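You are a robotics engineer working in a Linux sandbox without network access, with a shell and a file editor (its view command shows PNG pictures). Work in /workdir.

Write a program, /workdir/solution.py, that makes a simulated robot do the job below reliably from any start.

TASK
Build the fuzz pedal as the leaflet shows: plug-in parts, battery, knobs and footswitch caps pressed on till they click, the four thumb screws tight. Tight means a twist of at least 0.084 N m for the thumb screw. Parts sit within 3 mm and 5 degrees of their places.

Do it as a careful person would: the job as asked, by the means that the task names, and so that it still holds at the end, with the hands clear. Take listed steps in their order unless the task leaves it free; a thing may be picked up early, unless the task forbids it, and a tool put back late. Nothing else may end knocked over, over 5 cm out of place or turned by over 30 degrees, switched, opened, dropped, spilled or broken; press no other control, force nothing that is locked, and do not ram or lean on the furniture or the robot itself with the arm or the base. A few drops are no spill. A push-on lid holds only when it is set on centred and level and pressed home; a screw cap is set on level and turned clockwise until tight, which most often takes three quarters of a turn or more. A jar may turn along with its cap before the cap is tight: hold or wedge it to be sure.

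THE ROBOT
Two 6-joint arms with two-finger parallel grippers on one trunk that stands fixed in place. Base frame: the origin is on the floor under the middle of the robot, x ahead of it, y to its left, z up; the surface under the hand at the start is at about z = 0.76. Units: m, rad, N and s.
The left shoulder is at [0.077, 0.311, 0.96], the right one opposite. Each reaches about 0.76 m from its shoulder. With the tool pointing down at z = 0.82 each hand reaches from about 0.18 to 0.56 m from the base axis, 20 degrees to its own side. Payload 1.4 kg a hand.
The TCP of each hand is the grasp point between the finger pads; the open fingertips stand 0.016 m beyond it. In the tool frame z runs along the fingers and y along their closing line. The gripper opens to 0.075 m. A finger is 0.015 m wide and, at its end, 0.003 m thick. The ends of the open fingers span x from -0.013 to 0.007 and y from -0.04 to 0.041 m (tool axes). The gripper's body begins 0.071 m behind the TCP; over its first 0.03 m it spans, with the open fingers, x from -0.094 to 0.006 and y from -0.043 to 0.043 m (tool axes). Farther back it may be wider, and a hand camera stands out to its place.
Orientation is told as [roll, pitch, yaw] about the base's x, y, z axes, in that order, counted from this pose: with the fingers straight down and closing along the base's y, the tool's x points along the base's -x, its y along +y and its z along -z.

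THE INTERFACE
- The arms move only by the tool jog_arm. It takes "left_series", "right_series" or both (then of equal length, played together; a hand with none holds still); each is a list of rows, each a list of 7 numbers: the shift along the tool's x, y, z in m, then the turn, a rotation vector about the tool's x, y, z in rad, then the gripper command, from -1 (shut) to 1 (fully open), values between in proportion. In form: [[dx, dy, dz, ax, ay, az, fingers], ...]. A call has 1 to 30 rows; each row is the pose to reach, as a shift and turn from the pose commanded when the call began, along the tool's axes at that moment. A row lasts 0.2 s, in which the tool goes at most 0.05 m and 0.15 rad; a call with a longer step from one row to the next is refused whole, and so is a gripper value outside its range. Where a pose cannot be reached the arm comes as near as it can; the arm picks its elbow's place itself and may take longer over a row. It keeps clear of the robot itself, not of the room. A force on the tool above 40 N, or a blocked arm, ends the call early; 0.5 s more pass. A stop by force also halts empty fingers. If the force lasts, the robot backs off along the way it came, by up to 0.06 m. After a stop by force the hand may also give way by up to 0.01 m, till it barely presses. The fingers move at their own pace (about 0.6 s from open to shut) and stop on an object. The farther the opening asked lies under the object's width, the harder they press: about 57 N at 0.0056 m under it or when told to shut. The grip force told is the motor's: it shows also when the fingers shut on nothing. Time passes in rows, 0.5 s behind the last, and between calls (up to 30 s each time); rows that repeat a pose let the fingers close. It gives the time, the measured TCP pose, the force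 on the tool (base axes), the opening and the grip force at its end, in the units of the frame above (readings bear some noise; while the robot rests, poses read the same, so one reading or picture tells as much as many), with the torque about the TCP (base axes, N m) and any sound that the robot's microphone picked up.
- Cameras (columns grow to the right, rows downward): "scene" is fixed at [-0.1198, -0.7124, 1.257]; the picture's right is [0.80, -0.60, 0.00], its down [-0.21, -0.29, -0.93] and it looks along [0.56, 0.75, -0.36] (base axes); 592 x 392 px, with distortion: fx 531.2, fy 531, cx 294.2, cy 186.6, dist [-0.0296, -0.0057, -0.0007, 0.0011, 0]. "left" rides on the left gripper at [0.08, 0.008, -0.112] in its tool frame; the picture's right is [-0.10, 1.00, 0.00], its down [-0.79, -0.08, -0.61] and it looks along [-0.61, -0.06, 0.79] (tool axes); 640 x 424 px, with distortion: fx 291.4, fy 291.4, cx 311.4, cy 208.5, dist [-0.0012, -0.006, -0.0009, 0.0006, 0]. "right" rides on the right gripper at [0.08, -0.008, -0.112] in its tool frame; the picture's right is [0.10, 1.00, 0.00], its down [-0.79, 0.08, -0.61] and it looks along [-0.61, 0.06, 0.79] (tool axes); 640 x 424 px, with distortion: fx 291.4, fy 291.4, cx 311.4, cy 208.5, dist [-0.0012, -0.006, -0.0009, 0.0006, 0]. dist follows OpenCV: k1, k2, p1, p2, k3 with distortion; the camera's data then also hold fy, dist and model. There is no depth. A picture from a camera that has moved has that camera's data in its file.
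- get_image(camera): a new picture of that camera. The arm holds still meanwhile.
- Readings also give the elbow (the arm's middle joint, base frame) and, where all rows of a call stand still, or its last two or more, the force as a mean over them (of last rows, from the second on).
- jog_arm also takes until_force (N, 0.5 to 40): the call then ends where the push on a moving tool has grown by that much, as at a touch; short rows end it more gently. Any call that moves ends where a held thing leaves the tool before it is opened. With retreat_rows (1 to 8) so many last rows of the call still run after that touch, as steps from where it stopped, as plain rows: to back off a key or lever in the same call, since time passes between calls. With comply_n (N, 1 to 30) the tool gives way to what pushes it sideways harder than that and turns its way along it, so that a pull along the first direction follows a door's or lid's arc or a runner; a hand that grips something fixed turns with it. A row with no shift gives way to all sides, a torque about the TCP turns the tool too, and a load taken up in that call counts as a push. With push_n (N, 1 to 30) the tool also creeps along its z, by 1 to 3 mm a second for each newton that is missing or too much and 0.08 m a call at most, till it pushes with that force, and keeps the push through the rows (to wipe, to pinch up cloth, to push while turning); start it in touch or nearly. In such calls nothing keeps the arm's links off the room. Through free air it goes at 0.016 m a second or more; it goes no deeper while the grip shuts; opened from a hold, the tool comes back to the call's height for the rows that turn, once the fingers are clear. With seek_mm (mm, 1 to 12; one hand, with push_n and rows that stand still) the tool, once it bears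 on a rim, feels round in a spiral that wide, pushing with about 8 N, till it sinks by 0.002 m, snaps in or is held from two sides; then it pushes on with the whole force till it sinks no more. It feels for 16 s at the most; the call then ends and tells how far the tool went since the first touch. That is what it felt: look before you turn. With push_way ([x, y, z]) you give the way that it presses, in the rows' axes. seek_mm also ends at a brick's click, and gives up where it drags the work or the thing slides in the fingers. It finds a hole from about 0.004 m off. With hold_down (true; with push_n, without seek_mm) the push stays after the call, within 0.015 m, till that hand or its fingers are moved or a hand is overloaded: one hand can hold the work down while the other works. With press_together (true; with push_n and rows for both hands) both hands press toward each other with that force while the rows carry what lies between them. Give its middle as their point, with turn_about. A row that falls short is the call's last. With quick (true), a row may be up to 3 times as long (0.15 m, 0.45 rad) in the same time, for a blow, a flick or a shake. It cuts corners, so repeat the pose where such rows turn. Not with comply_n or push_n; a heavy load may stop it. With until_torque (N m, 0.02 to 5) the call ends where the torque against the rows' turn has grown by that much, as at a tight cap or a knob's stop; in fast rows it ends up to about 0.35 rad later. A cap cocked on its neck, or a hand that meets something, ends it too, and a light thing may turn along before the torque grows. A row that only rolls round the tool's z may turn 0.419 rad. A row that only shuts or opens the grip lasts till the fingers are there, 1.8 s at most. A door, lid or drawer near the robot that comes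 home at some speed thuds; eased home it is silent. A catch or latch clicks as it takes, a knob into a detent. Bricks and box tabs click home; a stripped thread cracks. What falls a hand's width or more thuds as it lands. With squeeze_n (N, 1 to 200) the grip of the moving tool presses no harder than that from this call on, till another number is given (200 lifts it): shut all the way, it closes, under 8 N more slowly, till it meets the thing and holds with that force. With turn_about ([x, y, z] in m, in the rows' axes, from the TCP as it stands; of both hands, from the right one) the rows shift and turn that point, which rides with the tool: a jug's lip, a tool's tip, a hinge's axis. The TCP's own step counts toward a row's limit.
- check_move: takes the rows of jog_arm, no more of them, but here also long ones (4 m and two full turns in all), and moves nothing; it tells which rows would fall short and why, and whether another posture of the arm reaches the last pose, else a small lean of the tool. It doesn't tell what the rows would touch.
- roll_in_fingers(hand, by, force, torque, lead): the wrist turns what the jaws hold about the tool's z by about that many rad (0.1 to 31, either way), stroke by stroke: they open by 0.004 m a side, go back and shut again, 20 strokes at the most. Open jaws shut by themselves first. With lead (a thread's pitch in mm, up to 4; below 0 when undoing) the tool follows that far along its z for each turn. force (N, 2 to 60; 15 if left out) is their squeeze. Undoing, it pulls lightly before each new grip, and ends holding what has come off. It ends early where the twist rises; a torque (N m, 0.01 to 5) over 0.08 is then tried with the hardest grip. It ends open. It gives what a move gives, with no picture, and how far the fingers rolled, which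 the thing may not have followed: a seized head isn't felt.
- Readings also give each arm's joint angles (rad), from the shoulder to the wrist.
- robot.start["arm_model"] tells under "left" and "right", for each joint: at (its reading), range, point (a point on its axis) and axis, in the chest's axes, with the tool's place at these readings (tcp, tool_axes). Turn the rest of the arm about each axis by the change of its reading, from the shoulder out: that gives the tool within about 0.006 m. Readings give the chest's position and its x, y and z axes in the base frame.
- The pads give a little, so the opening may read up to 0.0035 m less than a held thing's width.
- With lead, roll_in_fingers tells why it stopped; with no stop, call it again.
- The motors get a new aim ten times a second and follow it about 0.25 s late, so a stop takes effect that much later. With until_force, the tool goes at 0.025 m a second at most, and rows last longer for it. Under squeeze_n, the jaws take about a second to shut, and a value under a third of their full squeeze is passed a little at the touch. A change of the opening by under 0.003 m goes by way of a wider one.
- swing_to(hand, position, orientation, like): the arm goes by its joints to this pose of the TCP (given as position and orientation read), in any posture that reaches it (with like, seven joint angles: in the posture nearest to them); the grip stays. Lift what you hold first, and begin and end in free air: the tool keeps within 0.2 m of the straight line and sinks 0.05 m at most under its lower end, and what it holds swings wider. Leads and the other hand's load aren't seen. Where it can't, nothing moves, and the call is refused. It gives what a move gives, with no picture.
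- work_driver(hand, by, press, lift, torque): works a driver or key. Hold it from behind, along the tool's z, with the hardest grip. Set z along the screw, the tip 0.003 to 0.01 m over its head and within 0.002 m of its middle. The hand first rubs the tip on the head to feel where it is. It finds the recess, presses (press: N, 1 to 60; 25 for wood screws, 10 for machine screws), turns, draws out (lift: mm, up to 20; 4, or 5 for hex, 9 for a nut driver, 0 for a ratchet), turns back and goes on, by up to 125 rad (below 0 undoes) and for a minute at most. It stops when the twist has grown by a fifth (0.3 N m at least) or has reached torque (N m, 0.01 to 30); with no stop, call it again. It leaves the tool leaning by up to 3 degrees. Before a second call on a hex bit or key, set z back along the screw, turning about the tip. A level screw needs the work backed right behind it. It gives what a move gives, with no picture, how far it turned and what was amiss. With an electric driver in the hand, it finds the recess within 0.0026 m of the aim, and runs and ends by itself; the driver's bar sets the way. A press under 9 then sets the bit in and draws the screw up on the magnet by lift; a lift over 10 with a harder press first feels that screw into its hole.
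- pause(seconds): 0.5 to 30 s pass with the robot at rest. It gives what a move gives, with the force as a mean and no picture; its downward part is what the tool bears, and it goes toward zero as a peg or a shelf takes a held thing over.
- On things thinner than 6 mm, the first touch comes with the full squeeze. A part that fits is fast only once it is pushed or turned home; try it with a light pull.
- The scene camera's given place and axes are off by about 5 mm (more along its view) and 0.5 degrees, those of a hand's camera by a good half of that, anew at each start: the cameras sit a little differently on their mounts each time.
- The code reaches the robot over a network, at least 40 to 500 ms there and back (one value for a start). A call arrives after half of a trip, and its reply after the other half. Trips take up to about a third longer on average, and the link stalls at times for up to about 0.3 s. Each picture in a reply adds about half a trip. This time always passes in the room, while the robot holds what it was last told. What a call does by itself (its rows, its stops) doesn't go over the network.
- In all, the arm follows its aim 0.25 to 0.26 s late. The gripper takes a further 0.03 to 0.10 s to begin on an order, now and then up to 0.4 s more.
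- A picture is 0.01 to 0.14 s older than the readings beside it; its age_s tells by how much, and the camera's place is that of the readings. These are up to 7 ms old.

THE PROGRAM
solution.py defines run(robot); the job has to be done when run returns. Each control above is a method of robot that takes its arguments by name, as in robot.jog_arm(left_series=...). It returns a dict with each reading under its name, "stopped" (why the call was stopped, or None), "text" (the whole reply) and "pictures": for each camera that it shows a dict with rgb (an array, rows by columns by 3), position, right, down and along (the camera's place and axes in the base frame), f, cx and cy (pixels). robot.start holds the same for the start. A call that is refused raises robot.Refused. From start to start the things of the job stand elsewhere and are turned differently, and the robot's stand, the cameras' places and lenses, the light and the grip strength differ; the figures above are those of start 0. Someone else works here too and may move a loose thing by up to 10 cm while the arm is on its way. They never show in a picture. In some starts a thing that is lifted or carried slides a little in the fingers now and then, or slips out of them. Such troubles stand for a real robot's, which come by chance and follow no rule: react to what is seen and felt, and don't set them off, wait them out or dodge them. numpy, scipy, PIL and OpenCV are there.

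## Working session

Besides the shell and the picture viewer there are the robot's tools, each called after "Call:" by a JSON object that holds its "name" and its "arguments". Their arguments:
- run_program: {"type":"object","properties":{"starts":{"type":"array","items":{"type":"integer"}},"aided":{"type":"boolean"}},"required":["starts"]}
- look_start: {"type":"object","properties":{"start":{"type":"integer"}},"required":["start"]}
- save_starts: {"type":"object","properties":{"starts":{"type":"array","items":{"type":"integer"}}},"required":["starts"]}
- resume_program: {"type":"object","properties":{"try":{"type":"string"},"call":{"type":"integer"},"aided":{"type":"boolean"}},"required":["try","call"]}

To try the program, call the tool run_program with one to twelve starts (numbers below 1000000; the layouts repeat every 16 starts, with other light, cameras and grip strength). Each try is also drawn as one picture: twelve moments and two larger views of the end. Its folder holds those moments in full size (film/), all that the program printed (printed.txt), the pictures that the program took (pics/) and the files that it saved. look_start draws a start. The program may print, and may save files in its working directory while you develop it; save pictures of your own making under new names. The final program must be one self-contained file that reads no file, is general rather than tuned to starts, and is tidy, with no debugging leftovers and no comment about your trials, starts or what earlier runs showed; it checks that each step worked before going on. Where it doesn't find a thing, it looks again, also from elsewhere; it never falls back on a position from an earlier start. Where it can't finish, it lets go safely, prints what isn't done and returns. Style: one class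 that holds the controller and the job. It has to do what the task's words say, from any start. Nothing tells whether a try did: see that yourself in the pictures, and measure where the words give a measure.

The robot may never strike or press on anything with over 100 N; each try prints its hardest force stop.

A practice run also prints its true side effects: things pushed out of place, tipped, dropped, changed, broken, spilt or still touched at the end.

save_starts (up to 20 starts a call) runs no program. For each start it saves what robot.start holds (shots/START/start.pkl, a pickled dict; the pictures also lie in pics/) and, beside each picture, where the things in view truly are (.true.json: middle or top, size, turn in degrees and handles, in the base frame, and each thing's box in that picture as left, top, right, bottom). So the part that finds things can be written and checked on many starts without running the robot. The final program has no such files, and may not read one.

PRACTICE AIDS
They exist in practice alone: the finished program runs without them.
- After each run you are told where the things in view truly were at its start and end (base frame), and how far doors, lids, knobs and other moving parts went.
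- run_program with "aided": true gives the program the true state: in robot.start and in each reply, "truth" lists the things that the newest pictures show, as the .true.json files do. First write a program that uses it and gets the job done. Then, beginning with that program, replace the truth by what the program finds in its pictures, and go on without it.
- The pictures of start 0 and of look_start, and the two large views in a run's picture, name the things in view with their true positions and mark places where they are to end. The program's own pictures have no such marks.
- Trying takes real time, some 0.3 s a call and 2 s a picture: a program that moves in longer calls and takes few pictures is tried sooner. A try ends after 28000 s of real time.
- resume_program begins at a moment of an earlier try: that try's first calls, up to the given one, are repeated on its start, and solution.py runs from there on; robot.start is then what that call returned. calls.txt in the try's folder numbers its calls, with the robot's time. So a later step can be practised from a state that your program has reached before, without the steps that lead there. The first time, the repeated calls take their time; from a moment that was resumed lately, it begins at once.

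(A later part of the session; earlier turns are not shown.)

View /workdir/v/n6.png

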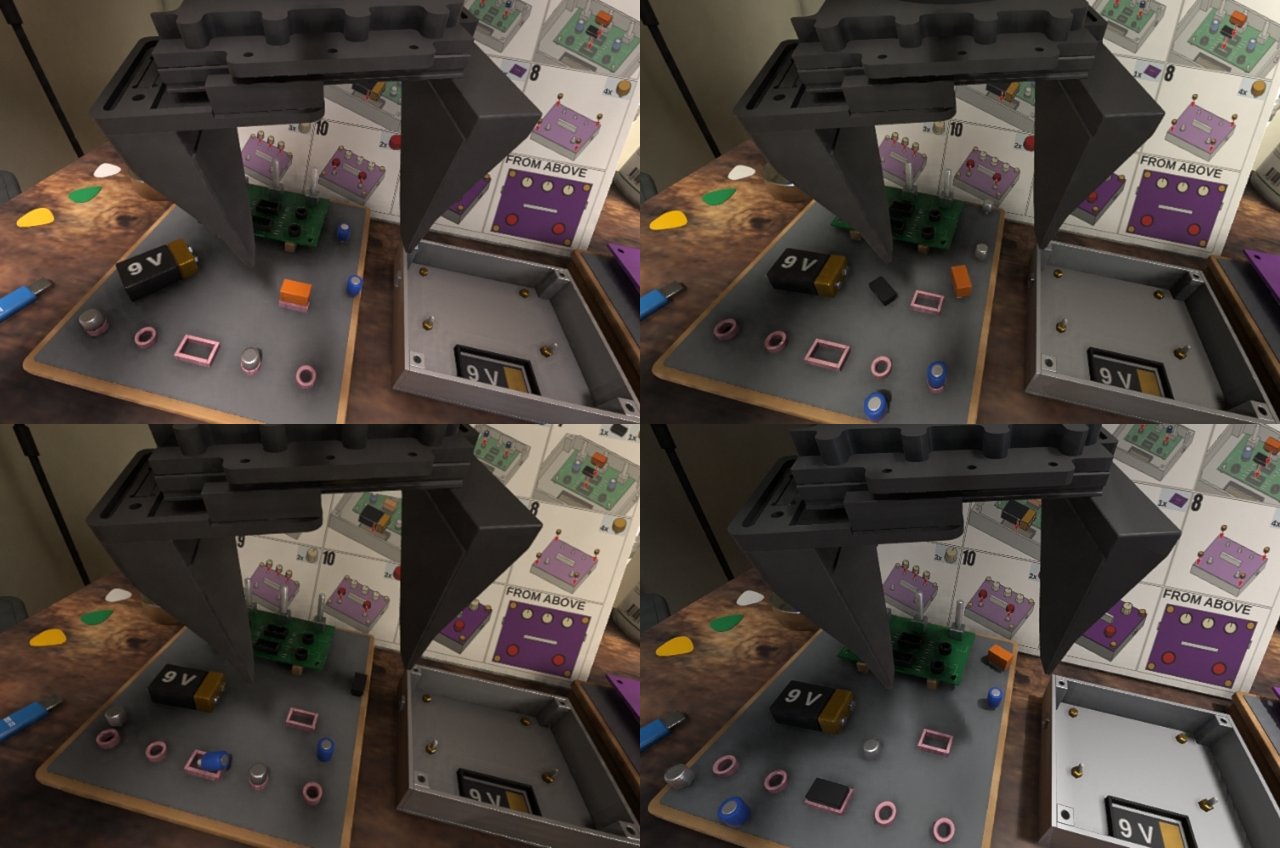

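```bash
cd /workdir; python3 - <<'EOF'
import glob,re
for d in sorted(glob.glob('runs/02[56]_start*')):
    L=open(d+'/log.txt').read().split('\n'); out=[]
    for i,l in enumerate(L):
        if 'cand transistor' in l and not (i+1<len(L) and 'props' in L[i+1]):
            m=re.match(r'\s*(\d+) cand transistor (-?\d+) s([\d.-]+) c([\d.]+) \[(.*?)\] t(\d+)',l)
            if m:
                nxt=L[i+1]; st='NOT' if 'NOT THERE' in nxt else 'more' if 'cand transistor' in nxt else 'ok'
                x,y,z=map(float,m[5].split())
                if (st=='ok' and int(m[2])<17) or (st!='ok' and int(m[2])>=5): out.append(f'{m[1]}:{st} {m[2]} s{m[3]} c{m[4]} ({x:.0f},{y:.0f},{z:.0f}) t{m[6]}')
    if out: print(d[-11:],' | '.join(out))
EOF
```

```text
025_start32 16:more 19 s0.51 c0.51 (553,219,785) t3
025_start35 16:more 18 s0.53 c0.36 (474,185,786) t1 | 16:ok 16 s0.48 c0.41 (539,172,786) t1 | 360:more 17 s0.48 c0.47 (540,172,784) t0
025_start37 16:more 17 s0.51 c0.40 (514,180,786) t1 | 16:ok 12 s0.43 c0.41 (512,109,785) t1 | 245:more 14 s0.47 c0.37 (514,107,784) t1 | 251:ok 14 s0.42 c0.35 (514,107,785) t1
025_start38 16:more 25 s0.42 c0.55 (476,244,786) t0 | 16:ok 13 s0.35 c0.48 (532,143,786) t4 | 269:more 14 s0.45 c0.35 (532,142,785) t4
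025_start39 16:more 13 s0.16 c0.35 (493,188,791) t90 | 16:ok 10 s0.15 c0.33 (542,139,790) t86 | 256:more 8 s0.27 c0.31 (498,184,790) t90 | 263:NOT 5 s0.14 c0.31 (498,184,791) t91 | 269:more 7 s0.17 c0.29 (497,186,791) t90 | 275:more 6 s0.20 c0.27 (499,187,789) t90 | 282:NOT 7 s0.35 c0.22 (500,173,790) t90 | 295:more 7 s0.13 c0.34 (498,186,791) t89 | 301:more 6 s0.22 c0.29 (498,186,790) t90 | 321:more 9 s0.30 c0.37 (497,187,789) t88 | 328:NOT 5 s0.37 c0.19 (500,173,788) t90 | 334:more 9 s0.30 c0.28 (498,171,790) t90 | 341:NOT 7 s0.31 c0.24 (500,170,789) t90 | 347:more 6 s0.25 c0.39 (486,179,788) t90 | 354:NOT 5 s0.19 c0.26 (499,188,789) t90 | 360:more 5 s0.20 c0.32 (491,213,786) t0 | 367:more 7 s0.38 c0.30 (492,212,786) t7 | 374:NOT 5 s0.26 c0.31 (491,213,786) t1 | 386:more 8 s0.30 c0.30 (547,120,789) t89 | 393:more 9 s0.48 c0.22 (549,124,790) t91 | 400:NOT 7 s0.34 c0.22 (549,124,790) t90 | 413:more 6 s0.13 c0.39 (514,328,760) t0 | 420:more 9 s0.20 c0.56 (517,328,759) t0 | 426:NOT 9 s0.13 c0.54 (515,329,759) t0 | 451:more 8 s0.19 c0.94 (674,387,764) t85 | 464:more 6 s0.15 c0.51 (665,306,761) t0 | 488:more 20 s0.15 c0.96 (677,-56,771) t85 | 519:ok 3 s0.08 c0.56 (231,-91,759) t0 | 534:more 9 s0.50 c0.31 (488,246,784) t0 | 547:more 7 s0.30 c0.27 (498,186,789) t84 | 560:more 10 s0.37 c0.35 (497,186,788) t90 | 567:more 7 s0.43 c0.22 (499,183,788) t91 | 581:NOT 5 s0.26 c0.26 (497,167,788) t87 | 587:more 7 s0.10 c0.39 (482,180,789) t90 | 593:more 6 s0.35 c0.23 (499,184,788) t90 | 606:more 7 s0.02 c0.48 (668,102,789) t90 | 612:more 10 s0.41 c0.42 (656,102,787) t7 | 619:NOT 6 s0.28 c0.34 (654,100,788) t2 | 638:more 5 s0.32 c0.44 (487,212,784) t2 | 651:more 7 s0.35 c0.26 (497,170,788) t90 | 670:more 19 s0.10 c0.96 (679,-58,768) t79 | 689:more 6 s0.09 c0.89 (676,386,764) t90 | 696:more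 7 s0.14 c0.78 (660,404,761) t0 | 702:NOT 8 s0.14 c0.84 (659,399,758) t0 | 709:more 7 s0.03 c0.76 (672,406,758) t0 | 715:NOT 6 s0.01 c0.68 (672,407,759) t0 | 721:more 5 s0.15 c0.37 (512,327,758) t0 | 728:more 12 s0.19 c0.68 (516,328,759) t1 | 735:NOT 10 s0.10 c0.60 (514,327,759) t1 | 760:more 5 s0.16 c0.52 (333,182,760) t0 | 784:ok 3 s0.17 c0.53 (230,-89,760) t0 | 799:more 10 s0.54 c0.33 (487,110,783) t0 | 806:more 6 s0.32 c0.28 (497,106,789) t90 | 813:NOT 5 s0.27 c0.27 (490,109,785) t1 | 820:more 7 s0.27 c0.29 (497,187,789) t85 | 833:more 10 s0.38 c0.34 (496,186,788) t90 | 840:more 7 s0.41 c0.21 (498,183,788) t90 | 854:more 5 s0.28 c0.26 (496,167,788) t87 | 861:NOT 5 s0.31 c0.21 (498,171,788) t91 | 867:more 9 s0.33 c0.31 (496,168,788) t87 | 873:more 6 s0.29 c0.28 (497,170,788) t78 | 880:NOT 6 s0.37 c0.18 (498,171,788) t90 | 887:more 9 s0.53 c0.23 (499,183,788) t92 | 894:NOT 7 s0.35 c0.22 (498,183,788) t90 | 900:more 6 s0.03 c0.44 (665,203,790) t90 | 919:more 5 s0.18 c0.37 (484,179,787) t90 | 926:more 5 s0.32 c0.23 (498,184,788) t87 | 939:more 5 s0.23 c0.32 (489,212,785) t0 | 952:more 18 s0.15 c0.95 (677,-62,768) t86 | 971:more 8 s0.09 c0.86 (673,385,763) t91 | 978:more 8 s0.10 c0.82 (664,406,758) t0 | 984:NOT 10 s0.17 c0.86 (659,400,758) t0 | 991:more 10 s0.12 c0.76 (670,388,758) t1 | 1003:more 5 s0.11 c0.36 (512,327,758) t0 | 1010:more 8 s0.18 c0.53 (516,327,758) t1 | 1016:NOT 9 s0.13 c0.55 (515,327,758) t0 | 1053:more 5 s0.01 c0.61 (475,-149,759) t0 | 1065:ok 3 s0.22 c0.54 (230,-90,758) t3 | 1080:more 9 s0.35 c0.28 (497,181,789) t91 | 1086:more 6 s0.28 c0.26 (497,185,788) t86 | 1093:NOT 5 s0.38 c0.17 (498,173,788) t91 | 1099:more 8 s0.33 c0.30 (547,122,789) t85 | 1106:NOT 8 s0.33 c0.25 (548,122,788) t90 | 1112:more 8 s0.25 c0.38 (494,186,790) t89 | 1119:more 9 s0.48 c0.23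 (498,183,788) t91 | 1126:NOT 7 s0.37 c0.20 (498,180,788) t91 | 1139:more 6 s0.16 c0.35 (494,184,790) t84 | 1146:more 8 s0.33 c0.27 (497,185,788) t87 | 1153:NOT 7 s0.32 c0.24 (498,183,788) t87 | 1159:more 5 s0.17 c0.18 (597,95,799) t180 | 1165:more 5 s0.02 c0.66 (669,152,785) t3 | 1171:more 5 s0.24 c0.38 (488,177,788) t90 | 1178:more 8 s0.30 c0.27 (500,170,790) t90 | 1191:more 5 s0.15 c0.33 (492,245,785) t0 | 1197:more 18 s0.13 c0.95 (677,-71,767) t80 | 1215:more 8 s-0.07 c0.52 (655,320,764) t90 | 1222:more 5 s0.11 c0.46 (663,304,760) t0 | 1234:more 8 s0.19 c0.85 (658,396,760) t0 | 1240:NOT 8 s0.11 c0.89 (658,396,760) t1 | 1246:more 5 s0.11 c0.37 (511,327,758) t1 | 1301:ok 4 s0.15 c0.56 (234,-90,758) t0 | 1316:more 14 s0.65 c0.41 (490,208,783) t0 | 1323:more 8 s0.33 c0.33 (493,210,783) t0 | 1330:NOT 9 s0.30 c0.32 (494,208,786) t5 | 1336:more 6 s0.32 c0.31 (493,243,783) t1 | 1343:NOT 5 s0.32 c0.30 (494,242,782) t1 | 1349:more 7 s0.56 c0.31 (491,107,783) t0 | 1356:more 7 s0.31 c0.27 (493,105,784) t0 | 1363:NOT 5 s0.27 c0.23 (492,104,783) t0 | 1369:more 6 s0.20 c0.31 (501,184,788) t90 | 1382:more 7 s0.18 c0.34 (498,184,792) t81 | 1402:more 5 s0.16 c0.19 (598,94,800) t180 | 1414:more 6 s0.27 c0.44 (490,209,783) t0 | 1426:more 5 s0.18 c0.30 (355,295,758) t0 | 1432:more 19 s0.12 c0.95 (678,-64,768) t80 | 1451:more 7 s0.11 c0.92 (667,401,758) t0 | 1458:more 9 s0.10 c0.74 (670,386,758) t1 | 1464:NOT 12 s0.14 c0.81 (679,395,763) t90 | 1471:more 8 s0.21 c0.81 (658,397,759) t1 | 1477:NOT 9 s0.16 c0.85 (658,397,758) t1 | 1483:more 6 s0.14 c0.37 (513,326,758) t1 | 1490:more 8 s0.18 c0.54 (516,326,759) t1 | 1496:NOT 10 s0.14 c0.58 (514,326,758) t1 | 1545:ok 4 s0.17 c0.55 (234,-90,759) t2
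025_start41 16:more 34 s0.35 c0.64 (496,227,790) t90 | 16:ok 13 s0.27 c0.31 (496,170,789) t90 | 288:more 8 s0.33 c0.29 (501,171,788) t90 | 295:more 6 s0.37 c0.22 (501,189,787) t84 | 302:NOT 10 s0.35 c0.23 (502,172,786) t80 | 308:NOT 5 s0.36 c0.21 (502,173,789) t80 | 314:more 7 s0.42 c0.29 (501,173,788) t86 | 333:more 10 s0.46 c0.68 (576,258,783) t4 | 340:more 13 s0.43 c0.51 (577,258,783) t4
025_start42 16:more 18 s0.49 c0.43 (513,154,786) t3 | 16:ok 10 s0.37 c0.22 (555,125,790) t87 | 410:more 6 s0.35 c0.23 (556,128,784) t87 | 417:NOT 6 s0.27 c0.23 (555,128,784) t91 | 423:more 8 s0.46 c0.29 (497,148,779) t1 | 443:more 6 s0.39 c0.25 (507,191,784) t90 | 450:more 6 s0.51 c0.15 (508,178,784) t90 | 470:more 8 s0.21 c0.22 (584,105,793) t180
025_start43 16:more 18 s0.45 c0.39 (478,143,786) t1 | 16:ok 12 s-0.00 c0.51 (652,124,790) t90 | 269:more 13 s0.44 c0.44 (478,142,787) t8 | 276:ok 13 s0.36 c0.39 (478,142,788) t1 | 328:more 9 s-0.01 c0.46 (654,200,791) t90 | 341:more 7 s0.47 c0.41 (607,234,788) t8 | 348:more 15 s0.41 c0.50 (606,235,786) t1 | 355:ok 13 s0.30 c0.46 (606,234,786) t1
025_start44 16:more 23 s0.49 c0.49 (483,210,786) t1 | 16:ok 7 s0.44 c0.37 (586,92,785) t1 | 303:more 16 s0.43 c0.46 (587,92,781) t1 | 309:NOT 10 s0.35 c0.34 (587,92,782) t1 | 321:more 7 s0.17 c0.24 (588,88,796) t179 | 328:more 14 s0.43 c0.35 (586,91,783) t2 | 334:ok 11 s0.37 c0.28 (587,92,782) t0
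025_start45 16:more 14 s0.18 c0.38 (489,182,789) t90 | 16:ok 14 s0.44 c0.47 (555,125,784) t6 | 324:more 10 s0.34 c0.33 (491,182,789) t91 | 331:NOT 7 s0.26 c0.25 (491,166,789) t90 | 337:more 9 s0.16 c0.30 (529,134,788) t90 | 344:more 10 s0.33 c0.27 (540,120,788) t90 | 351:NOT 6 s0.22 c0.25 (540,118,788) t93 | 357:more 12 s0.43 c0.33 (491,182,787) t91 | 364:NOT 7 s0.38 c0.22 (492,169,786) t77 | 370:more 9 s0.17 c0.36 (490,184,788) t88 | 376:more 9 s0.34 c0.31 (491,168,787) t90 | 383:NOT 8 s0.32 c0.25 (493,181,786) t88 | 389:more 10 s0.35 c0.34 (492,184,786) t83 | 396:NOT 9 s0.35 c0.28 (492,167,786) t82 | 402:more 12 s0.43 c0.39 (491,185,787) t88 | 409:more 10 s0.32 c0.33 (492,184,787) t88 | 416:NOT 7 s0.21 c0.27 (491,166,788) t90 | 422:more 11 s0.41 c0.33 (491,168,787) t91 | 429:NOT 9 s0.36 c0.27 (492,166,786) t83 | 435:more 7 s0.14 c0.42 (476,178,786) t90 | 442:more 10 s0.37 c0.30 (491,168,786) t90 | 455:more 10 s0.17 c0.78 (459,260,781) t0 | 479:more 10 s0.15 c0.31 (621,88,796) t179
025_start46 16:more 31 s0.53 c0.71 (530,250,786) t2 | 276:more 14 s0.47 c0.36 (516,145,787) t3 | 283:ok 13 s0.38 c0.45 (515,142,788) t6 | 321:more 8 s0.17 c0.51 (533,251,790) t90 | 328:NOT 11 s0.22 c0.47 (532,251,794) t96 | 334:more 9 s0.19 c0.31 (532,249,791) t90 | 341:more 15 s0.30 c0.60 (531,251,791) t90 | 384:more 24 s0.36 c0.71 (502,335,764) t91 | 391:more 12 s0.26 c0.51 (502,336,765) t91 | 413:more 14 s0.26 c0.53 (502,335,764) t90 | 420:NOT 16 s0.22 c0.50 (502,335,764) t90 | 426:more 15 s0.15 c0.57 (502,335,764) t90 | 433:more 14 s0.24 c0.51 (502,335,765) t91 | 440:NOT 16 s0.23 c0.49 (503,335,764) t90 | 446:more 14 s0.16 c0.52 (503,334,763) t91 | 453:more 11 s0.18 c0.32 (503,326,765) t90 | 460:NOT 13 s0.13 c0.38 (504,321,766) t92 | 466:more 7 s0.04 c0.41 (500,325,775) t180 | 473:more 11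 s0.16 c0.41 (503,325,772) t180 | 480:NOT 14 s0.21 c0.48 (502,335,764) t90 | 486:more 7 s0.10 c0.42 (542,330,760) t0 | 493:more 6 s0.12 c0.39 (541,330,759) t0 | 500:NOT 9 s0.14 c0.41 (541,330,759) t1 | 506:more 9 s0.06 c0.45 (500,323,774) t177 | 513:more 11 s0.18 c0.51 (502,336,765) t91 | 520:NOT 15 s0.20 c0.50 (502,335,764) t91 | 526:more 5 s0.11 c0.25 (588,212,790) t90 | 532:more 6 s-0.09 c0.48 (719,206,765) t90 | 551:more 5 s0.33 c0.24 (523,186,789) t85 | 569:more 8 s-0.06 c0.52 (691,118,789) t90 | 606:ok 10 s0.36 c0.85 (225,6,758) t0 | 620:more 5 s0.27 c0.38 (341,-80,758) t0 | 626:ok 5 s0.14 c0.50 (225,-90,758) t0 | 649:more 5 s0.12 c0.29 (560,135,788) t90 | 667:more 7 s0.13 c0.36 (588,201,802) t170 | 674:NOT 5 s0.16 c0.21 (585,211,788) t90 | 681:more 7 s0.11 c0.37 (586,211,786) t90 | 688:NOT 6 s0.07 c0.31 (587,202,801) t169 | 694:more 8 s-0.05 c0.62 (694,121,788) t90 | 707:more 10 s0.10 c0.39 (590,206,788) t90 | 714:NOT 5 s0.09 c0.39 (588,201,784) t0 | 732:more 8 s0.13 c0.45 (541,330,758) t0 | 739:more 8 s0.16 c0.47 (542,329,757) t1 | 746:NOT 10 s0.16 c0.47 (540,331,757) t1 | 752:more 5 s0.09 c0.53 (498,325,776) t165 | 764:more 13 s0.16 c0.54 (502,335,763) t88 | 771:more 12 s0.26 c0.51 (502,336,763) t89 | 778:NOT 15 s0.24 c0.49 (502,336,763) t91 | 785:more 12 s0.18 c0.39 (503,324,772) t180 | 791:NOT 15 s0.18 c0.41 (502,322,766) t112 | 828:ok 10 s0.35 c0.81 (225,5,756) t0 | 849:ok 6 s0.21 c0.46 (225,-90,757) t1 | 878:more 5 s0.31 c0.18 (513,185,781) t0 | 884:more 7 s0.11 c0.35 (588,201,802) t174 | 897:more 7 s-0.04 c0.50 (690,115,787) t93 | 910:more 7 s0.06 c0.37 (590,207,787) t90 | 917:NOT 5 s0.15 c0.28 (585,210,786) t90 | 935:more 6 s0.06 c0.36 (537,326,761) t93 | 942:more 8 s0.19 c0.49 (539,330,756) t0 | 949:NOT 10 s0.16 c0.48 (539,330,755) t1 | 955:more 7 s0.08 c0.52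 (501,321,766) t104 | 962:more 13 s0.22 c0.50 (501,336,762) t91 | 969:NOT 16 s0.22 c0.49 (501,336,762) t91 | 982:more 13 s0.17 c0.52 (502,335,761) t90 | 988:more 10 s0.19 c0.47 (502,335,762) t91 | 995:NOT 13 s0.23 c0.45 (500,336,762) t91 | 1002:more 13 s0.24 c0.50 (501,335,763) t92 | 1008:NOT 13 s0.19 c0.39 (502,326,771) t179 | 1045:ok 10 s0.37 c0.83 (225,5,755) t1 | 1066:ok 5 s0.17 c0.46 (225,-90,756) t0
025_start47 16:more 22 s0.47 c0.63 (486,190,786) t2 | 335:more 13 s0.34 c0.54 (544,183,783) t1
026_start48 339:more 14 s0.44 c0.41 (557,216,783) t1
026_start49 442:more 16 s0.56 c0.56 (480,269,781) t0 | 489:more 14 s0.45 c0.35 (524,174,781) t2
026_start51 394:more 17 s0.51 c0.45 (541,171,782) t1 | 400:ok 15 s0.41 c0.37 (541,170,782) t1
026_start55 344:more 5 s0.34 c0.43 (655,104,786) t9 | 357:more 12 s0.33 c0.38 (655,103,786) t1 | 363:NOT 7 s0.27 c0.34 (654,102,786) t1 | 408:more 6 s0.02 c0.81 (680,-71,760) t0 | 415:NOT 11 s0.00 c0.84 (676,-72,768) t75 | 421:more 6 s0.02 c0.75 (683,-64,759) t1 | 428:NOT 8 s0.08 c0.81 (676,-58,771) t94 | 523:NOT 5 s0.16 c0.80 (664,393,759) t0 | 576:more 6 s0.15 c0.41 (513,325,760) t0 | 582:NOT 7 s0.27 c0.47 (523,326,764) t86 | 675:more 12 s0.31 c0.48 (655,101,786) t1 | 682:ok 13 s0.26 c0.47 (654,100,786) t3
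026_start56 266:more 13 s0.39 c0.41 (526,94,786) t3 | 273:NOT 9 s0.30 c0.34 (526,95,785) t2 | 286:more 14 s0.46 c0.39 (526,95,785) t0 | 292:ok 11 s0.34 c0.35 (526,95,785) t0
026_start57 276:more 15 s0.25 c0.62 (500,226,787) t89 | 374:more 15 s0.45 c0.50 (578,258,781) t4
026_start58 357:more 15 s0.46 c0.43 (515,153,779) t0
```

```bash
cd /workdir; grep -n -B8 "do not get down" runs/026_start{49,57,60}/log.txt | cut -c1-190 | head -50; ls runs/026_start57 | grep '^ck' | sort -V | tr '\n' ' '; ls runs/026_start49 | grep '^ck' | sort -V | tr '\n' ' '
```

```text
runs/026_start49/log.txt-172- 401   push 10 [-2.2 0.2 1.3][-0.3 0.2 0.0] [0.7 -0.5 7.2]
runs/026_start49/log.txt-173- 402   !! None heard: snap
runs/026_start49/log.txt-174- 402   push 13 [-3.7 1.5 -1.7][0.1 0.6 -0.0] [0.9 -0.7 10.8]
runs/026_start49/log.txt-175- 403   push 1 [-1.9 0.3 -0.6][-0.2 0.2 0.1] [1.6 0.0 2.1]
runs/026_start49/log.txt-176- 403 ENTERED relay
runs/026_start49/log.txt-177- 406 ===== install left transistor cpu 108
runs/026_start49/log.txt-178- 414 cand transistor 17 s0.60 c0.53 [480.3 268.1 781.0] t1 [17, 16, 16]
runs/026_start49/log.txt-179- 414 plan transistor direct contact [0.0 0.0 11.7] w 9.7 lean 1 0 room 9
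runs/026_start49/log.txt:180:Setback: the fingers do not get down to the transistor.
--
runs/026_start57/log.txt-433-1117   !! None heard: snap
runs/026_start57/log.txt-434-1117   push 10 [0.5 -1.7 -0.9][-0.6 -0.3 0.1] [-1.8 -1.7 8.3]
runs/026_start57/log.txt-435-1118   push 1 [-0.2 -1.1 -0.3][-0.3 -0.2 0.1] [-0.6 -0.7 1.3]
runs/026_start57/log.txt-436-1118 ENTERED knob
runs/026_start57/log.txt-437-1121 ===== install right knob cpu 227
runs/026_start57/log.txt-438-1129 cand knob 31 s0.70 c0.42 [518.0 -224.6 780.9] t1 [30, 30, 29]
runs/026_start57/log.txt-439-1129 pointer True 49.7
runs/026_start57/log.txt-440-1129 plan knob direct contact [0.0 0.0 11.5] w 20.4 lean 2 1 room 9
runs/026_start57/log.txt:441:Setback: the fingers do not get down to the knob.
--
runs/026_start60/log.txt-140- 340 ENTERED transistor
runs/026_start60/log.txt-141- 343 ===== install left transistor cpu 79
runs/026_start60/log.txt-142- 351 cand transistor -4 s0.10 c0.01 [590.1 86.9 783.4] t0 [-10, -13, -14]
runs/026_start60/log.txt-143- 351 NOT THERE
runs/026_start60/log.txt-144- 357 cand transistor 13 s0.50 c0.46 [564.5 116.1 783.6] t0 [12, 3, 2]
runs/026_start60/log.txt-145- 357 props transistor 13 v0.68 [565.5 116.0] t0 | 3 v0.59 [631.5 164.0] t0 | 2 v0.54 [595.5 164.0] t0
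runs/026_start60/log.txt-146- 364 cand transistor 23 s0.54 c0.55 [565.1 115.5 783.4] t0 [23, 22, 22]
runs/026_start60/log.txt-147- 364 plan transistor direct contact [0.0 0.0 11.8] w 9.7 lean 20 20 room 9
runs/026_start60/log.txt:148:Setback: the fingers do not get down to the transistor.
ck16.pkl ck46.pkl ck102.pkl ck139.pkl ck174.pkl ck222.pkl ck268.pkl ck366.pkl ck408.pkl ck448.pkl ck465.pkl ck497.pkl ck548.pkl ck603.pkl ck654.pkl ck706.pkl ck753.pkl ck837.pkl ck946.pkl ck1016.pkl ck1083.pkl ck1121.pkl ck1184.pkl ck1230.pkl ck1267.pkl ck1305.pkl ck1306.pkl ck16.pkl ck44.pkl ck141.pkl ck179.pkl ck300.pkl ck359.pkl ck406.pkl ck481.pkl ck527.pkl ck568.pkl ck585.pkl ck614.pkl ck661.pkl ck708.pkl ck752.pkl ck805.pkl ck849.pkl ck917.pkl ck997.pkl ck1088.pkl ck1154.pkl ck1199.pkl ck1240.pkl ck1273.pkl ck1312.pkl ck1353.pkl ck1354.pkl 
```

```bash
cd /workdir/dev; cat > s10.py <<'EOF'
from rp import *
P=PedalBuilder
f0=P.follow; S=Record(on=False)
def follow(b,h,rs,*a,**k):
    j=h.joints.copy(); lead=h.lead.copy(); r=f0(b,h,rs,*a,**k)
    if S.on:
        w=rs[-1]-j; got=h.joints-j; spot=apply(h.pose,S.pt); m=carried(spot-h.pose[:3,3])@step_between(h.pose,S.goal)
        print('   want',(w*1000).round(1),'got',(got*1000).round(1),'miss',(m[:3]*1000).round(1),'lead',(np.where(w>0,lead[1],np.where(w<0,lead[0],0))*1000).round(0))
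    return r
P.follow=follow
s0=P.settle
def settle(b,h,goal,tol,point=None):
    S.on=True; S.goal=goal; S.pt=(0,0,0) if point is None else point; print(b.robot.n,'settle',(step_between(h.pose,goal)[:3]*1000).round(1))
    r=s0(b,h,goal,tol,point); S.on=False; return r
P.settle=settle
for run,ck,side,k in(('026_start49',406,'left',4),('026_start57',1121,'right',6)):
    def act(b):
        h=getattr(b,side); b.install(h,(b.inner if side=='left' else b.outer)[k+(side=='left')])
    upto(run,ck,ck+30,act)
EOF
python3 s10.py
```

```text
417 settle [-1.7 -0.7 -0.1]
   want [  0.    0.    0.    0.   -2.1 -43. ] got [  0.   -0.8   2.3  -1.5  -3.2 -39.6] miss [-0.1 -0.3 -0. ] lead [ 0.  0.  0.  0. -2. -6.]
419 settle [ 0.1 -0.7 -1. ]
   want [ 0.   1.8  0.   0.   5.7 11.8] got [ 0.   4.   3.2 -2.1  9.2  9.5] miss [1.3 0.5 1.7] lead [ 0. 13.  0.  0.  8.  5.]
   want [ 0.  -4.2  0.   0.  -2.6  7.4] got [ 0.  -0.8  0.8  0.  -3.1  3. ] miss [ 1.2 -0.2  1.4] lead [  0. -20.   0.   0.  -1.   7.]
   want [ 0.  -4.   0.   0.   0.   5.8] got [ 0.  -9.7  0.  -0.1  0.2  8.5] miss [-0.7 -0.1 -2.5] lead [  0. -22.   0.   0.   0.  10.]
   want [ 0.   5.8  0.   0.   0.  -2.3] got [ 0.   4.4 -1.3  2.1  0.1 -6.3] miss [ 0.3 -0.  -1. ] lead [ 0. 11.  0.  0.  0. -8.]
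   want [ 0.   2.3  0.  -3.4  0.  -3.9] got [ 0.   6.1 -0.5  0.   0.1 -6.1] miss [1.4 0.  1.3] lead [ 0. 12.  0. -6.  0. -5.]
   want [ 0.  -3.7  0.   0.   0.  11.2] got [ 0.  -0.1 -0.7  2.6  0.   9.4] miss [ 1.4 -0.3  1. ] lead [  0. -18.   0.   0.   0.   8.]
   want [ 0.  -3.   0.  -4.7  0.  -6.9] got [  0.   -9.4  -0.3 -14.3   0.   -5.4] miss [-3.5  0.7 -2.4] lead [  0. -21.   0.  -9.   0.  -4.]
1132 settle [-0.8 -0.1  0.6]
1133 settle [ 1.   0.4 -0. ]
   want [ 0.   0.   0.  -4.3  0.   2.9] got [  0.   -0.5  11.3 -20.4  -0.8   4.9] miss [-0.6 -0.3  2.9] lead [  0.   0.   0. -12.   0.   4.]
   want [ 0.  -5.9  0.   7.   0.  -4.5] got [ 0.  -2.2 -2.2  9.3  0.  -5. ] miss [0.6 0.2 1.1] lead [  0. -19.   0.   1.   0.  -8.]
   want [ 0.  -2.6  0.   0.   0.   0. ] got [ 0.  -5.1 -1.  -1.6 -0.8  0. ] miss [-0.9 -0.3 -1.3] lead [  0. -22.   0.   0.   0.   0.]
   want [0.  3.3 0.  0.  0.  0. ] got [ 0.   0.   2.  -0.6  0.3  0. ] miss [-0.5 -0.1 -0.9] lead [ 0. 11.  0.  0.  0.  0.]
   want [0.  2.1 0.  0.  0.  0. ] got [ 0.   9.9 -4.5  2.7  0.   0. ] miss [0.5 0.1 2.5] lead [ 0. 14.  0.  0.  0.  0.]
   want [ 0.  -5.3  0.   0.   0.   2. ] got [  0.    0.9 -13.4   7.3   0.    2.3] miss [-1.4 -0.4 -0.2] lead [  0. -20.   0.   0.   0.   2.]
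   want [ 0.   0.   0.   5.9  0.  -2.9] got [  0.   -0.9 -16.8  13.4   0.7  -3.8] miss [-3.2 -0.5 -4.7] lead [ 0.  0.  0. -0.  0. -7.]
```

```bash
cd /workdir/dev; python3 - <<'EOF'
from runner import *
C=read_calls('/workdir/runs/026_start57')
prev=None
for n in range(1130,1143):
    nm,k,r=C[n]
    if nm!='jog_arm': print(n,nm); continue
    j=np.array(r['right_joint angles']); rows=np.array(k['right_series'])
    print(n,len(rows),(rows[-1,:6]*1000).round(1),'dj',((j-prev)*1000).round(0) if prev is not None else j,r['right_ft_force'],round(r['clock'],1),extra_text(r)[:80]); prev=j
EOF
```

```text
1130 7 [ -0.3  -4.5 -69.1  39.5 -12.    8.5] dj [ 0.23  0.83  0.    1.06  1.24  1.54 -1.23] [0.7, 0.9, -1.9] 2616.5 left_mean force: [0.03, -0.28, -0.29] | right_mean force: [1.27, 0.1, -1.84]
1131 16 [ -5.8  -1.7  62.6 -13.7  -8.6 886.3] dj [ -40.  195.    0. -173.  -47.  -11.  840.] [-0.6, 1.3, 1.3] 2620.3 left_mean force: [-0.12, 0.41, -0.17] | right_mean force: [-1.97, -0.2, 1.51]
1132 get_image
1133 8 [ 0.6  0.8 21.6 10.2  6.8  5.3] dj [  3.  21.   0.  50. -64.   4.  12.] [-0.9, -0.6, 1.3] 2622.9 left_mean force: [-0.05, 0.07, 0.23] | right_mean force: [-0.85, -0.3, 0.55]
1134 3 [ -5.4  -0.8  -7.6   5.1 -25.9   2.8] dj [  0.  -2.   0.  11. -19.  -2.   3.] [4.0, 0.1, -0.6] 2624.1 left_mean force: [-0.02, 0.07, -0.07] | right_mean force: [4.56, 0.63, 0.09]
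1135 3 [  0.5   0.1  -7.3   1.4  -5.8 -13.9] dj [ 0. -3.  0. -2.  7.  0. -5.] [2.8, 0.5, -1.7] 2625.4 left_mean force: [0.03, 0.25, -0.05] | right_mean force: [2.95, 0.39, -1.37]
1136 3 [-1.5 -0.4 -1.   2.4 -6.   4.3] dj [ 0. -6.  0.  2. -4.  0.  0.] [3.6, 0.9, -0.4] 2626.6 left_mean force: [0.21, 0.48, -0.22] | right_mean force: [4.81, 1.11, -0.73]
1137 3 [  5.2   1.5  14.6 -12.4  28.8   1.3] dj [ 0.  4.  0. -4.  4.  2.  0.] [-5.1, -0.2, 0.7] 2627.9 left_mean force: [-0.25, -0.13, -0.33] | right_mean force: [-6.09, -1.12, 0.31]
1138 3 [ 0.6  0.2  0.9 -0.6  2.4  0.1] dj [ 0.  9.  0. -1.  0.  0.  0.] [-4.2, -0.9, 1.0] 2629.1 left_mean force: [0.07, -0.13, 0.26] | right_mean force: [-4.7, -1.09, -0.11]
1139 3 [ -5.6  -1.3 -14.7  12.1 -30.5   5.3] dj [ 0. -2.  0. -9.  5. -2.  3.] [-1.4, 0.1, -0.9] 2630.3 left_mean force: [-0.06, -0.2, -0.07] | right_mean force: [-2.19, -0.57, -1.25]
1140 3 [  3.1   0.5   4.5  -7.9  19.9 -11.1] dj [ -2.   0.   0. -23.  17.   0.  -5.] [-1.4, -0.4, 0.2] 2631.6 left_mean force: [-0.22, 0.11, -0.2] | right_mean force: [-3.08, -0.59, -0.2]
1141 3 [ -4.3  -1.5  -4.    6.6 -14.7   3.3] dj [ 2.  0.  0. -1.  0.  0. -1.] [0.0, 0.6, 0.1] 2632.8 left_mean force: [0.23, 0.0, 0.2] | right_mean force: [0.95, 0.09, -0.45]
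1142 7 [ -6.1  -1.1 -30.2  10.  -24.9  -2.4] dj [ -2. -19.   0. -60.  61.   0.   0.] [-0.8, -0.2, -1.3] 2634.9 left_mean force: [0.13, -0.21, 0.2] | right_mean force: [-1.72, -0.46, -2.04]
```

```bash
cd /workdir/dev; cat > e4.py <<'EOF'
from ed import *
cut('f_move','    def settle(','    def bodies(','''    def settle(self, hand, goal, tolerance, point=None):
        """Brings a point that rides on the tool to where the goal has it, by few joints; it asks less with each try."""
        choices = np.array(list(itertools.product((0.0, 1.0), repeat=6)))[1:]
        for attempt in range(12):
            spot = apply(hand.pose, (0, 0, 0) if point is None else point)
            miss = carried(spot - hand.pose[:3, 3]) @ step_between(hand.pose, goal) / tolerance
            if np.abs(miss).max() < 1 + 0.25 * max(attempt - 1, 0):
                return
            rates = arm_jacobian(hand.arm, hand.true, spot) / tolerance[:, None] * choices[:, None]
            steps = np.linalg.pinv(rates, 1e-3) @ miss
            costs = (np.square(miss - (rates @ steps[..., None])[..., 0]).sum(1)
                     + np.square(rates * LEAST_JOINT_STEP).sum(axis=(1, 2)))
            self.follow(hand, [hand.joints + steps[costs.argmin()]], least=1e-5, learning=0.7)

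''')
sub('c_const','''PECKS = [(0, 0)] * 2 + [radius * MM * about_z(index * 2.4)[:2, 0] for index, radius in enumerate(np.linspace(0.7, 2.2, 10))]''',
'''PECKS = [(0, 0)] * 2 + [np.sqrt(0.5 + 0.48 * index) * MM * about_z(index * 2.4)[:2, 0] for index in range(20)]''',
'TRAY_HALF = (0.115, 0.105)','TRAY_HALF = (0.106, 0.1)',
'''# The space beside a tray's outer edge, where other things stand.
NEIGHBOURS = np.array(list(itertools.product((-0.12, 0.15), (0.112, 0.25), (-0.026, 0.04))))
''','''# The space beside each tray's outer edge, where other things stand.
NEIGHBOURS = {"left": list(itertools.product((-0.12, 0.15), (0.112, 0.25), (-0.026, 0.006))),
              "right": list(itertools.product((-0.12, 0.15), (-0.112, -0.25), (-0.026, 0.04)))}
''')
sub('g_handle','''        solids += [apply(hand.tray.pose, NEIGHBOURS * (1, np.sign(hand.arm.base[1]), 1)) for hand in self.hands
                   if hand.tray.pose is not None] + [hand.arm.base + COLUMN for hand in self.hands]
''','''        solids += [apply(hand.tray.pose, NEIGHBOURS[hand.side]) for hand in self.hands if hand.tray.pose is not None]
        solids += [hand.arm.base + COLUMN for hand in self.hands]
''','''        point, views = apply(thing.pose, thing.shape.middle), []
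''','''        point, views, best = apply(thing.pose, thing.shape.middle), [], None
''','''            best = fits[0]
''','''            if best and np.linalg.norm((best.pose - fits[0].pose)[:3, 2:] * (0.01, 1)) < 2.5 * MM:
                fits[0].merit = max(fits[0].merit, best.merit)
            best = fits[0]
''')
sub('e_find','''        votes = np.maximum(*votes)
''','''        votes = np.maximum(*votes) * (grid[..., 0] < self.known("parts tray", "panel tray")[-1].pose[0, 3] + TRAY_HALF[0])
''')
EOF
python3 e4.py; grep -n "self.settle" ../src/*.py | cut -c1-150; python3 -c "
import numpy as np
print(np.sqrt(0.5+0.48*np.arange(20)).round(1))"; for s in 49 62; do python3 steps.py ../runs/026_start$s 2 | cut -c1-170 | head -70; done
```

```text
../src/g_handle.py:177:        self.settle(hand, shifted(thing.pose @ grip.tool, UP * rise), np.r_[[MM] * 2, 3 * MM, [2 * DEG] * 3])
../src/g_handle.py:180:            self.settle(hand, thing.pose @ grip.tool, np.r_[[0.6 * MM] * 3, [1.5 * DEG] * 3], apply(inverse(grip.tool), grip.co
../src/g_handle.py:256:        self.settle(hand, goal, tolerance, hand.held.local[:3, 3])
../src/g_handle.py:324:        self.settle(hand, shifted(tool, UP * 3 * MM), np.r_[[0.6 * MM] * 2, MM, [3 * DEG] * 3], FINGERTIPS)
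../src/h_job.py:221:            self.settle(hand, self.around_screw(hand, seat, start), np.r_[MM, MM, 1.2 * MM, 2 * DEG, 2 * DEG, 10 * DEG])
[0.7 1.  1.2 1.4 1.6 1.7 1.8 2.  2.1 2.2 2.3 2.4 2.5 2.6 2.7 2.8 2.9 2.9
 3.  3.1]
  44 ===== install left board cpu 37
  46 plan board direct contact [22.3 0.0 8.3] w 11.4 lean 37 37 room 9
  53   soft 11.3 9.9 [-1.3 -0.7 1.0]
  54 gripped 10.8 pre: board s0.63 n501 u2.5 calls 8
  56 lifted 10.8 board s0.61 n457 u0.9 [24.5 -0.1 2.7]
  58  aim True enclosure s0.55 n257 u3.4 board s0.62 n457 u0.6 [-2.9 1.0 16.7][0.5 0.5 -0.3]
  63  aim True enclosure s0.56 n250 u3.9 board s0.62 n457 u0.3 [0.3 -0.4 12.2][0.1 -0.3 -0.0]
  72   down [1.8 -1.6 9.2][-0.3 -0.5 -0.1] [-0.4 0.0 6.3]
  73   push 3 [1.6 -1.4 9.0][-0.3 -0.5 -0.2] [-0.3 -0.3 1.9]
  76  aim True enclosure s0.56 n252 u3.1 board s0.62 n457 u0.4 [1.6 -1.3 13.8][-0.2 -0.6 -0.1]
  79   down [0.9 -1.0 8.6][-0.1 -0.2 -0.0] [-1.0 -0.5 3.9]
  80   push 3 [0.6 -0.7 8.6][-0.1 -0.1 -0.0] [-0.9 0.8 1.7]
  83  aim True enclosure s0.58 n246 u2.9 board s0.63 n455 u0.2 [0.3 -0.4 11.7][0.1 -0.0 0.0]
  90   down [1.9 -1.7 8.5][-0.1 -0.4 -0.2] [-0.8 -0.6 5.1]
  91   push 3 [1.5 -1.5 8.4][-0.0 -0.2 -0.2] [2.3 -1.8 2.8]
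  94  aim True enclosure s0.54 n254 u3.1 board s0.62 n455 u0.3 [1.7 -1.4 13.5][-0.1 -0.3 -0.1]
  99   down [0.7 -0.4 8.8][-0.4 -0.5 0.1] [-2.4 3.3 4.1]
 100   push 3 [0.6 -0.1 8.6][-0.3 -0.5 0.0] [-0.1 0.5 1.6]
 103  aim True enclosure s0.56 n252 u1.9 board s0.62 n455 u0.3 [0.4 -0.2 12.8][-0.2 -0.4 -0.1]
 112   down [0.7 -0.4 8.4][0.1 -0.2 0.1] [-1.7 1.3 4.1]
 113   push 3 [0.5 -0.6 8.5][0.1 -0.1 -0.1] [-0.4 0.1 2.4]
 116  aim True enclosure s0.58 n245 u3.0 board s0.62 n455 u0.2 [-1.1 1.1 9.7][0.7 0.5 -0.2]
 119   down [1.1 -0.4 7.8][0.3 -0.1 -0.3] [-0.1 -0.9 5.0]
 120   push 3 [0.5 0.0 7.1][0.3 -0.1 -0.6] [0.6 0.1 2.3]
 123  aim True enclosure s0.60 n243 u2.7 board s0.63 n453 u1.2 [0.2 0.6 9.5][1.1 0.9 -0.5]
 131   down [-0.3 0.1 2.9][0.0 0.2 0.2] [-0.6 -0.3 1.4]
 131 ENTERED board
 132   down [0.4 0.5 0.3][0.1 -0.1 0.2] [-0.9 -0.8 4.8]
 141 sits True [-0.1 0.3 0.2][0.3 -0.9 0.0] board s0.65 n460 u1.4 ; board s0.56 n391 u2.2
  52 ===== install left board cpu 38
  54 plan board direct contact [22.3 0.0 8.3] w 11.4 lean 37 37 room 9
  63   soft 11.9 4.7 [1.2 -0.2 -0.2]
  64 gripped 11.0 pre: board s0.62 n500 u3.0 calls 10
  66 lifted 11.0 board s0.60 n463 u0.7 [25.3 -0.0 5.5]
  68  aim True enclosure s0.63 n257 u2.9 board s0.63 n461 u0.3 [-5.2 4.2 13.4][0.9 1.4 -0.2]
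  74  aim True enclosure s0.57 n261 u2.3 board s0.62 n460 u0.2 [-0.0 -0.2 12.5][0.0 0.1 0.0]
  79   down [1.1 -1.2 9.0][-0.2 -0.1 0.0] [0.4 0.5 4.3]
  80   push 3 [1.0 -0.9 8.9][-0.1 -0.1 0.1] [-0.2 -0.7 1.3]
  83  aim True enclosure s0.57 n260 u1.9 board s0.61 n460 u0.2 [1.2 -1.8 14.2][-0.4 -0.1 -0.0]
  87   down [2.2 -1.9 9.7][-0.4 -0.4 -0.2] [-0.2 -0.1 4.7]
  88   push 3 [1.6 -1.1 9.0][-0.3 -0.4 -0.2] [2.0 -1.1 0.8]
  91  aim True enclosure s0.61 n258 u3.4 board s0.62 n460 u0.2 [1.5 -1.4 14.4][-0.4 -0.3 -0.3]
 100   down [2.4 -1.4 9.5][-0.2 -0.4 -0.1] [0.0 -0.3 5.5]
 101   push 3 [2.0 -1.0 9.3][-0.1 -0.3 -0.1] [0.7 -1.9 1.7]
 104  aim True enclosure s0.60 n253 u3.2 board s0.61 n460 u0.2 [1.6 -0.6 15.2][0.1 -0.1 -0.0]
 110   down [1.0 -0.6 9.5][-0.3 -0.3 -0.0] [0.0 -0.5 4.1]
 111   push 3 [0.6 -0.4 9.3][-0.3 -0.2 -0.2] [0.6 -1.3 0.9]
 114  aim True enclosure s0.55 n270 u3.2 board s0.62 n460 u0.2 [-0.5 0.8 13.9][0.2 0.1 -0.1]
 122   down [2.1 -1.6 9.7][-0.1 -0.6 0.1] [-0.3 1.5 4.5]
 123   push 3 [1.7 -1.1 9.5][0.1 -0.5 0.1] [-1.7 1.1 2.7]
 126  aim True enclosure s0.58 n252 u1.8 board s0.62 n460 u0.2 [2.4 -1.9 15.5][-0.2 -0.6 0.1]
 134   down [2.3 -0.2 9.6][-0.3 -0.4 0.1] [-1.8 2.2 3.2]
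 135   push 3 [2.2 -0.0 9.5][-0.2 -0.4 0.0] [0.5 1.7 2.0]
 138  aim True enclosure s0.57 n264 u2.1 board s0.61 n460 u0.2 [1.4 0.6 13.6][-0.0 -0.3 0.1]
 147   down [-1.1 0.5 3.6][0.1 0.0 0.2] [0.2 0.1 0.3]
 147 ENTERED board
 148   down [-0.2 -0.4 0.5][-0.0 -0.1 0.2] [-1.1 -0.8 4.6]
 157 sits True [0.3 0.1 -0.3][-0.3 -0.6 0.0] board s0.66 n457 u1.9 ; board s0.57 n388 u2.0
```

```bash
cd /workdir; ls src dev; wc -l src/*; cat dev/build.py
```

```text
dev:
__pycache__
a_geom.py
align.py
an24.py
armfit.py
b1.py
base.py
build.py
c1.py
cam.py
e1.py
e2.py
e3.py
e4.py
e5.py
e6.py
e7.py
e8.py
ed.py
f1.py
f2.py
f3.py
f4.py
fake.py
g1.py
g2.py
g3.py
g4.py
k1.py
k2.py
k3.py
k4.py
k5.py
k6.py
k7.py
k8.py
kin.py
last.py
m1.py
m2.py
m3.py
m4.py
m5.py
mont.py
orth.py
prof.py
rp.py
runner.py
s1.py
s10.py
s2.py
s3.py
s4.py
s5.py
s6.py
s7.py
s8.py
s9.py
sf.py
sfm.py
shapefit.py
smoke.py
snap19.py
steps.py
t1.py
t10.py
t11.py
t12.py
t13.py
t14.py
t15.py
t16.py
t17.py
t18.py
t19.py
t2.py
t20.py
t21.py
t22.py
t23.py
t24.py
t25.py
t26.py
t27.py
t3.py
t4.py
t5.py
t6.py
t7.py
t8.py
t9.py
tr.py
truth.py
u1.py
u2.py
u3.py
u4.py
u5.py
views11.pkl
views15.pkl
views3.pkl
vis.py
w1.py
w10.py
w11.py
w2.py
w3.py
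w4.py
w5.py
w6.py
w7.py
w8.py
w9.py
x1.py
x10.py
x11.py
x12.py
x13.py
x14.py
x15.py
x2.py
x3.py
x4.py
x5.py
x6.py
x7.py
x8.py
x9.py
zoom.py

src:
a_geom.py
b_sight.py
c_const.py
c_kit.py
d_belief.py
e_find.py
f_move.py
g_handle.py
h_job.py
   287 src/a_geom.py
   180 src/b_sight.py
    60 src/c_const.py
   175 src/c_kit.py
   252 src/d_belief.py
   217 src/e_find.py
   140 src/f_move.py
   328 src/g_handle.py
   314 src/h_job.py
  1953 total
import glob,os,sys,types
ORDER=['a_geom','b_sight','c_const','c_kit','d_belief','e_find','f_move','g_handle','h_job']
def text(): return ''.join(open(f'/workdir/src/{n}.py').read() for n in ORDER if os.path.exists(f'/workdir/src/{n}.py'))
def load():
    m=types.ModuleType('prog'); sys.modules['prog']=m
    for_tb=f'/tmp/prog_{os.getpid()}.py'; t=text(); open(for_tb,'w').write(t)
    exec(compile(t,for_tb,'exec'),m.__dict__); return m
if __name__=='__main__': open('/workdir/solution.py','w').write(text())
```

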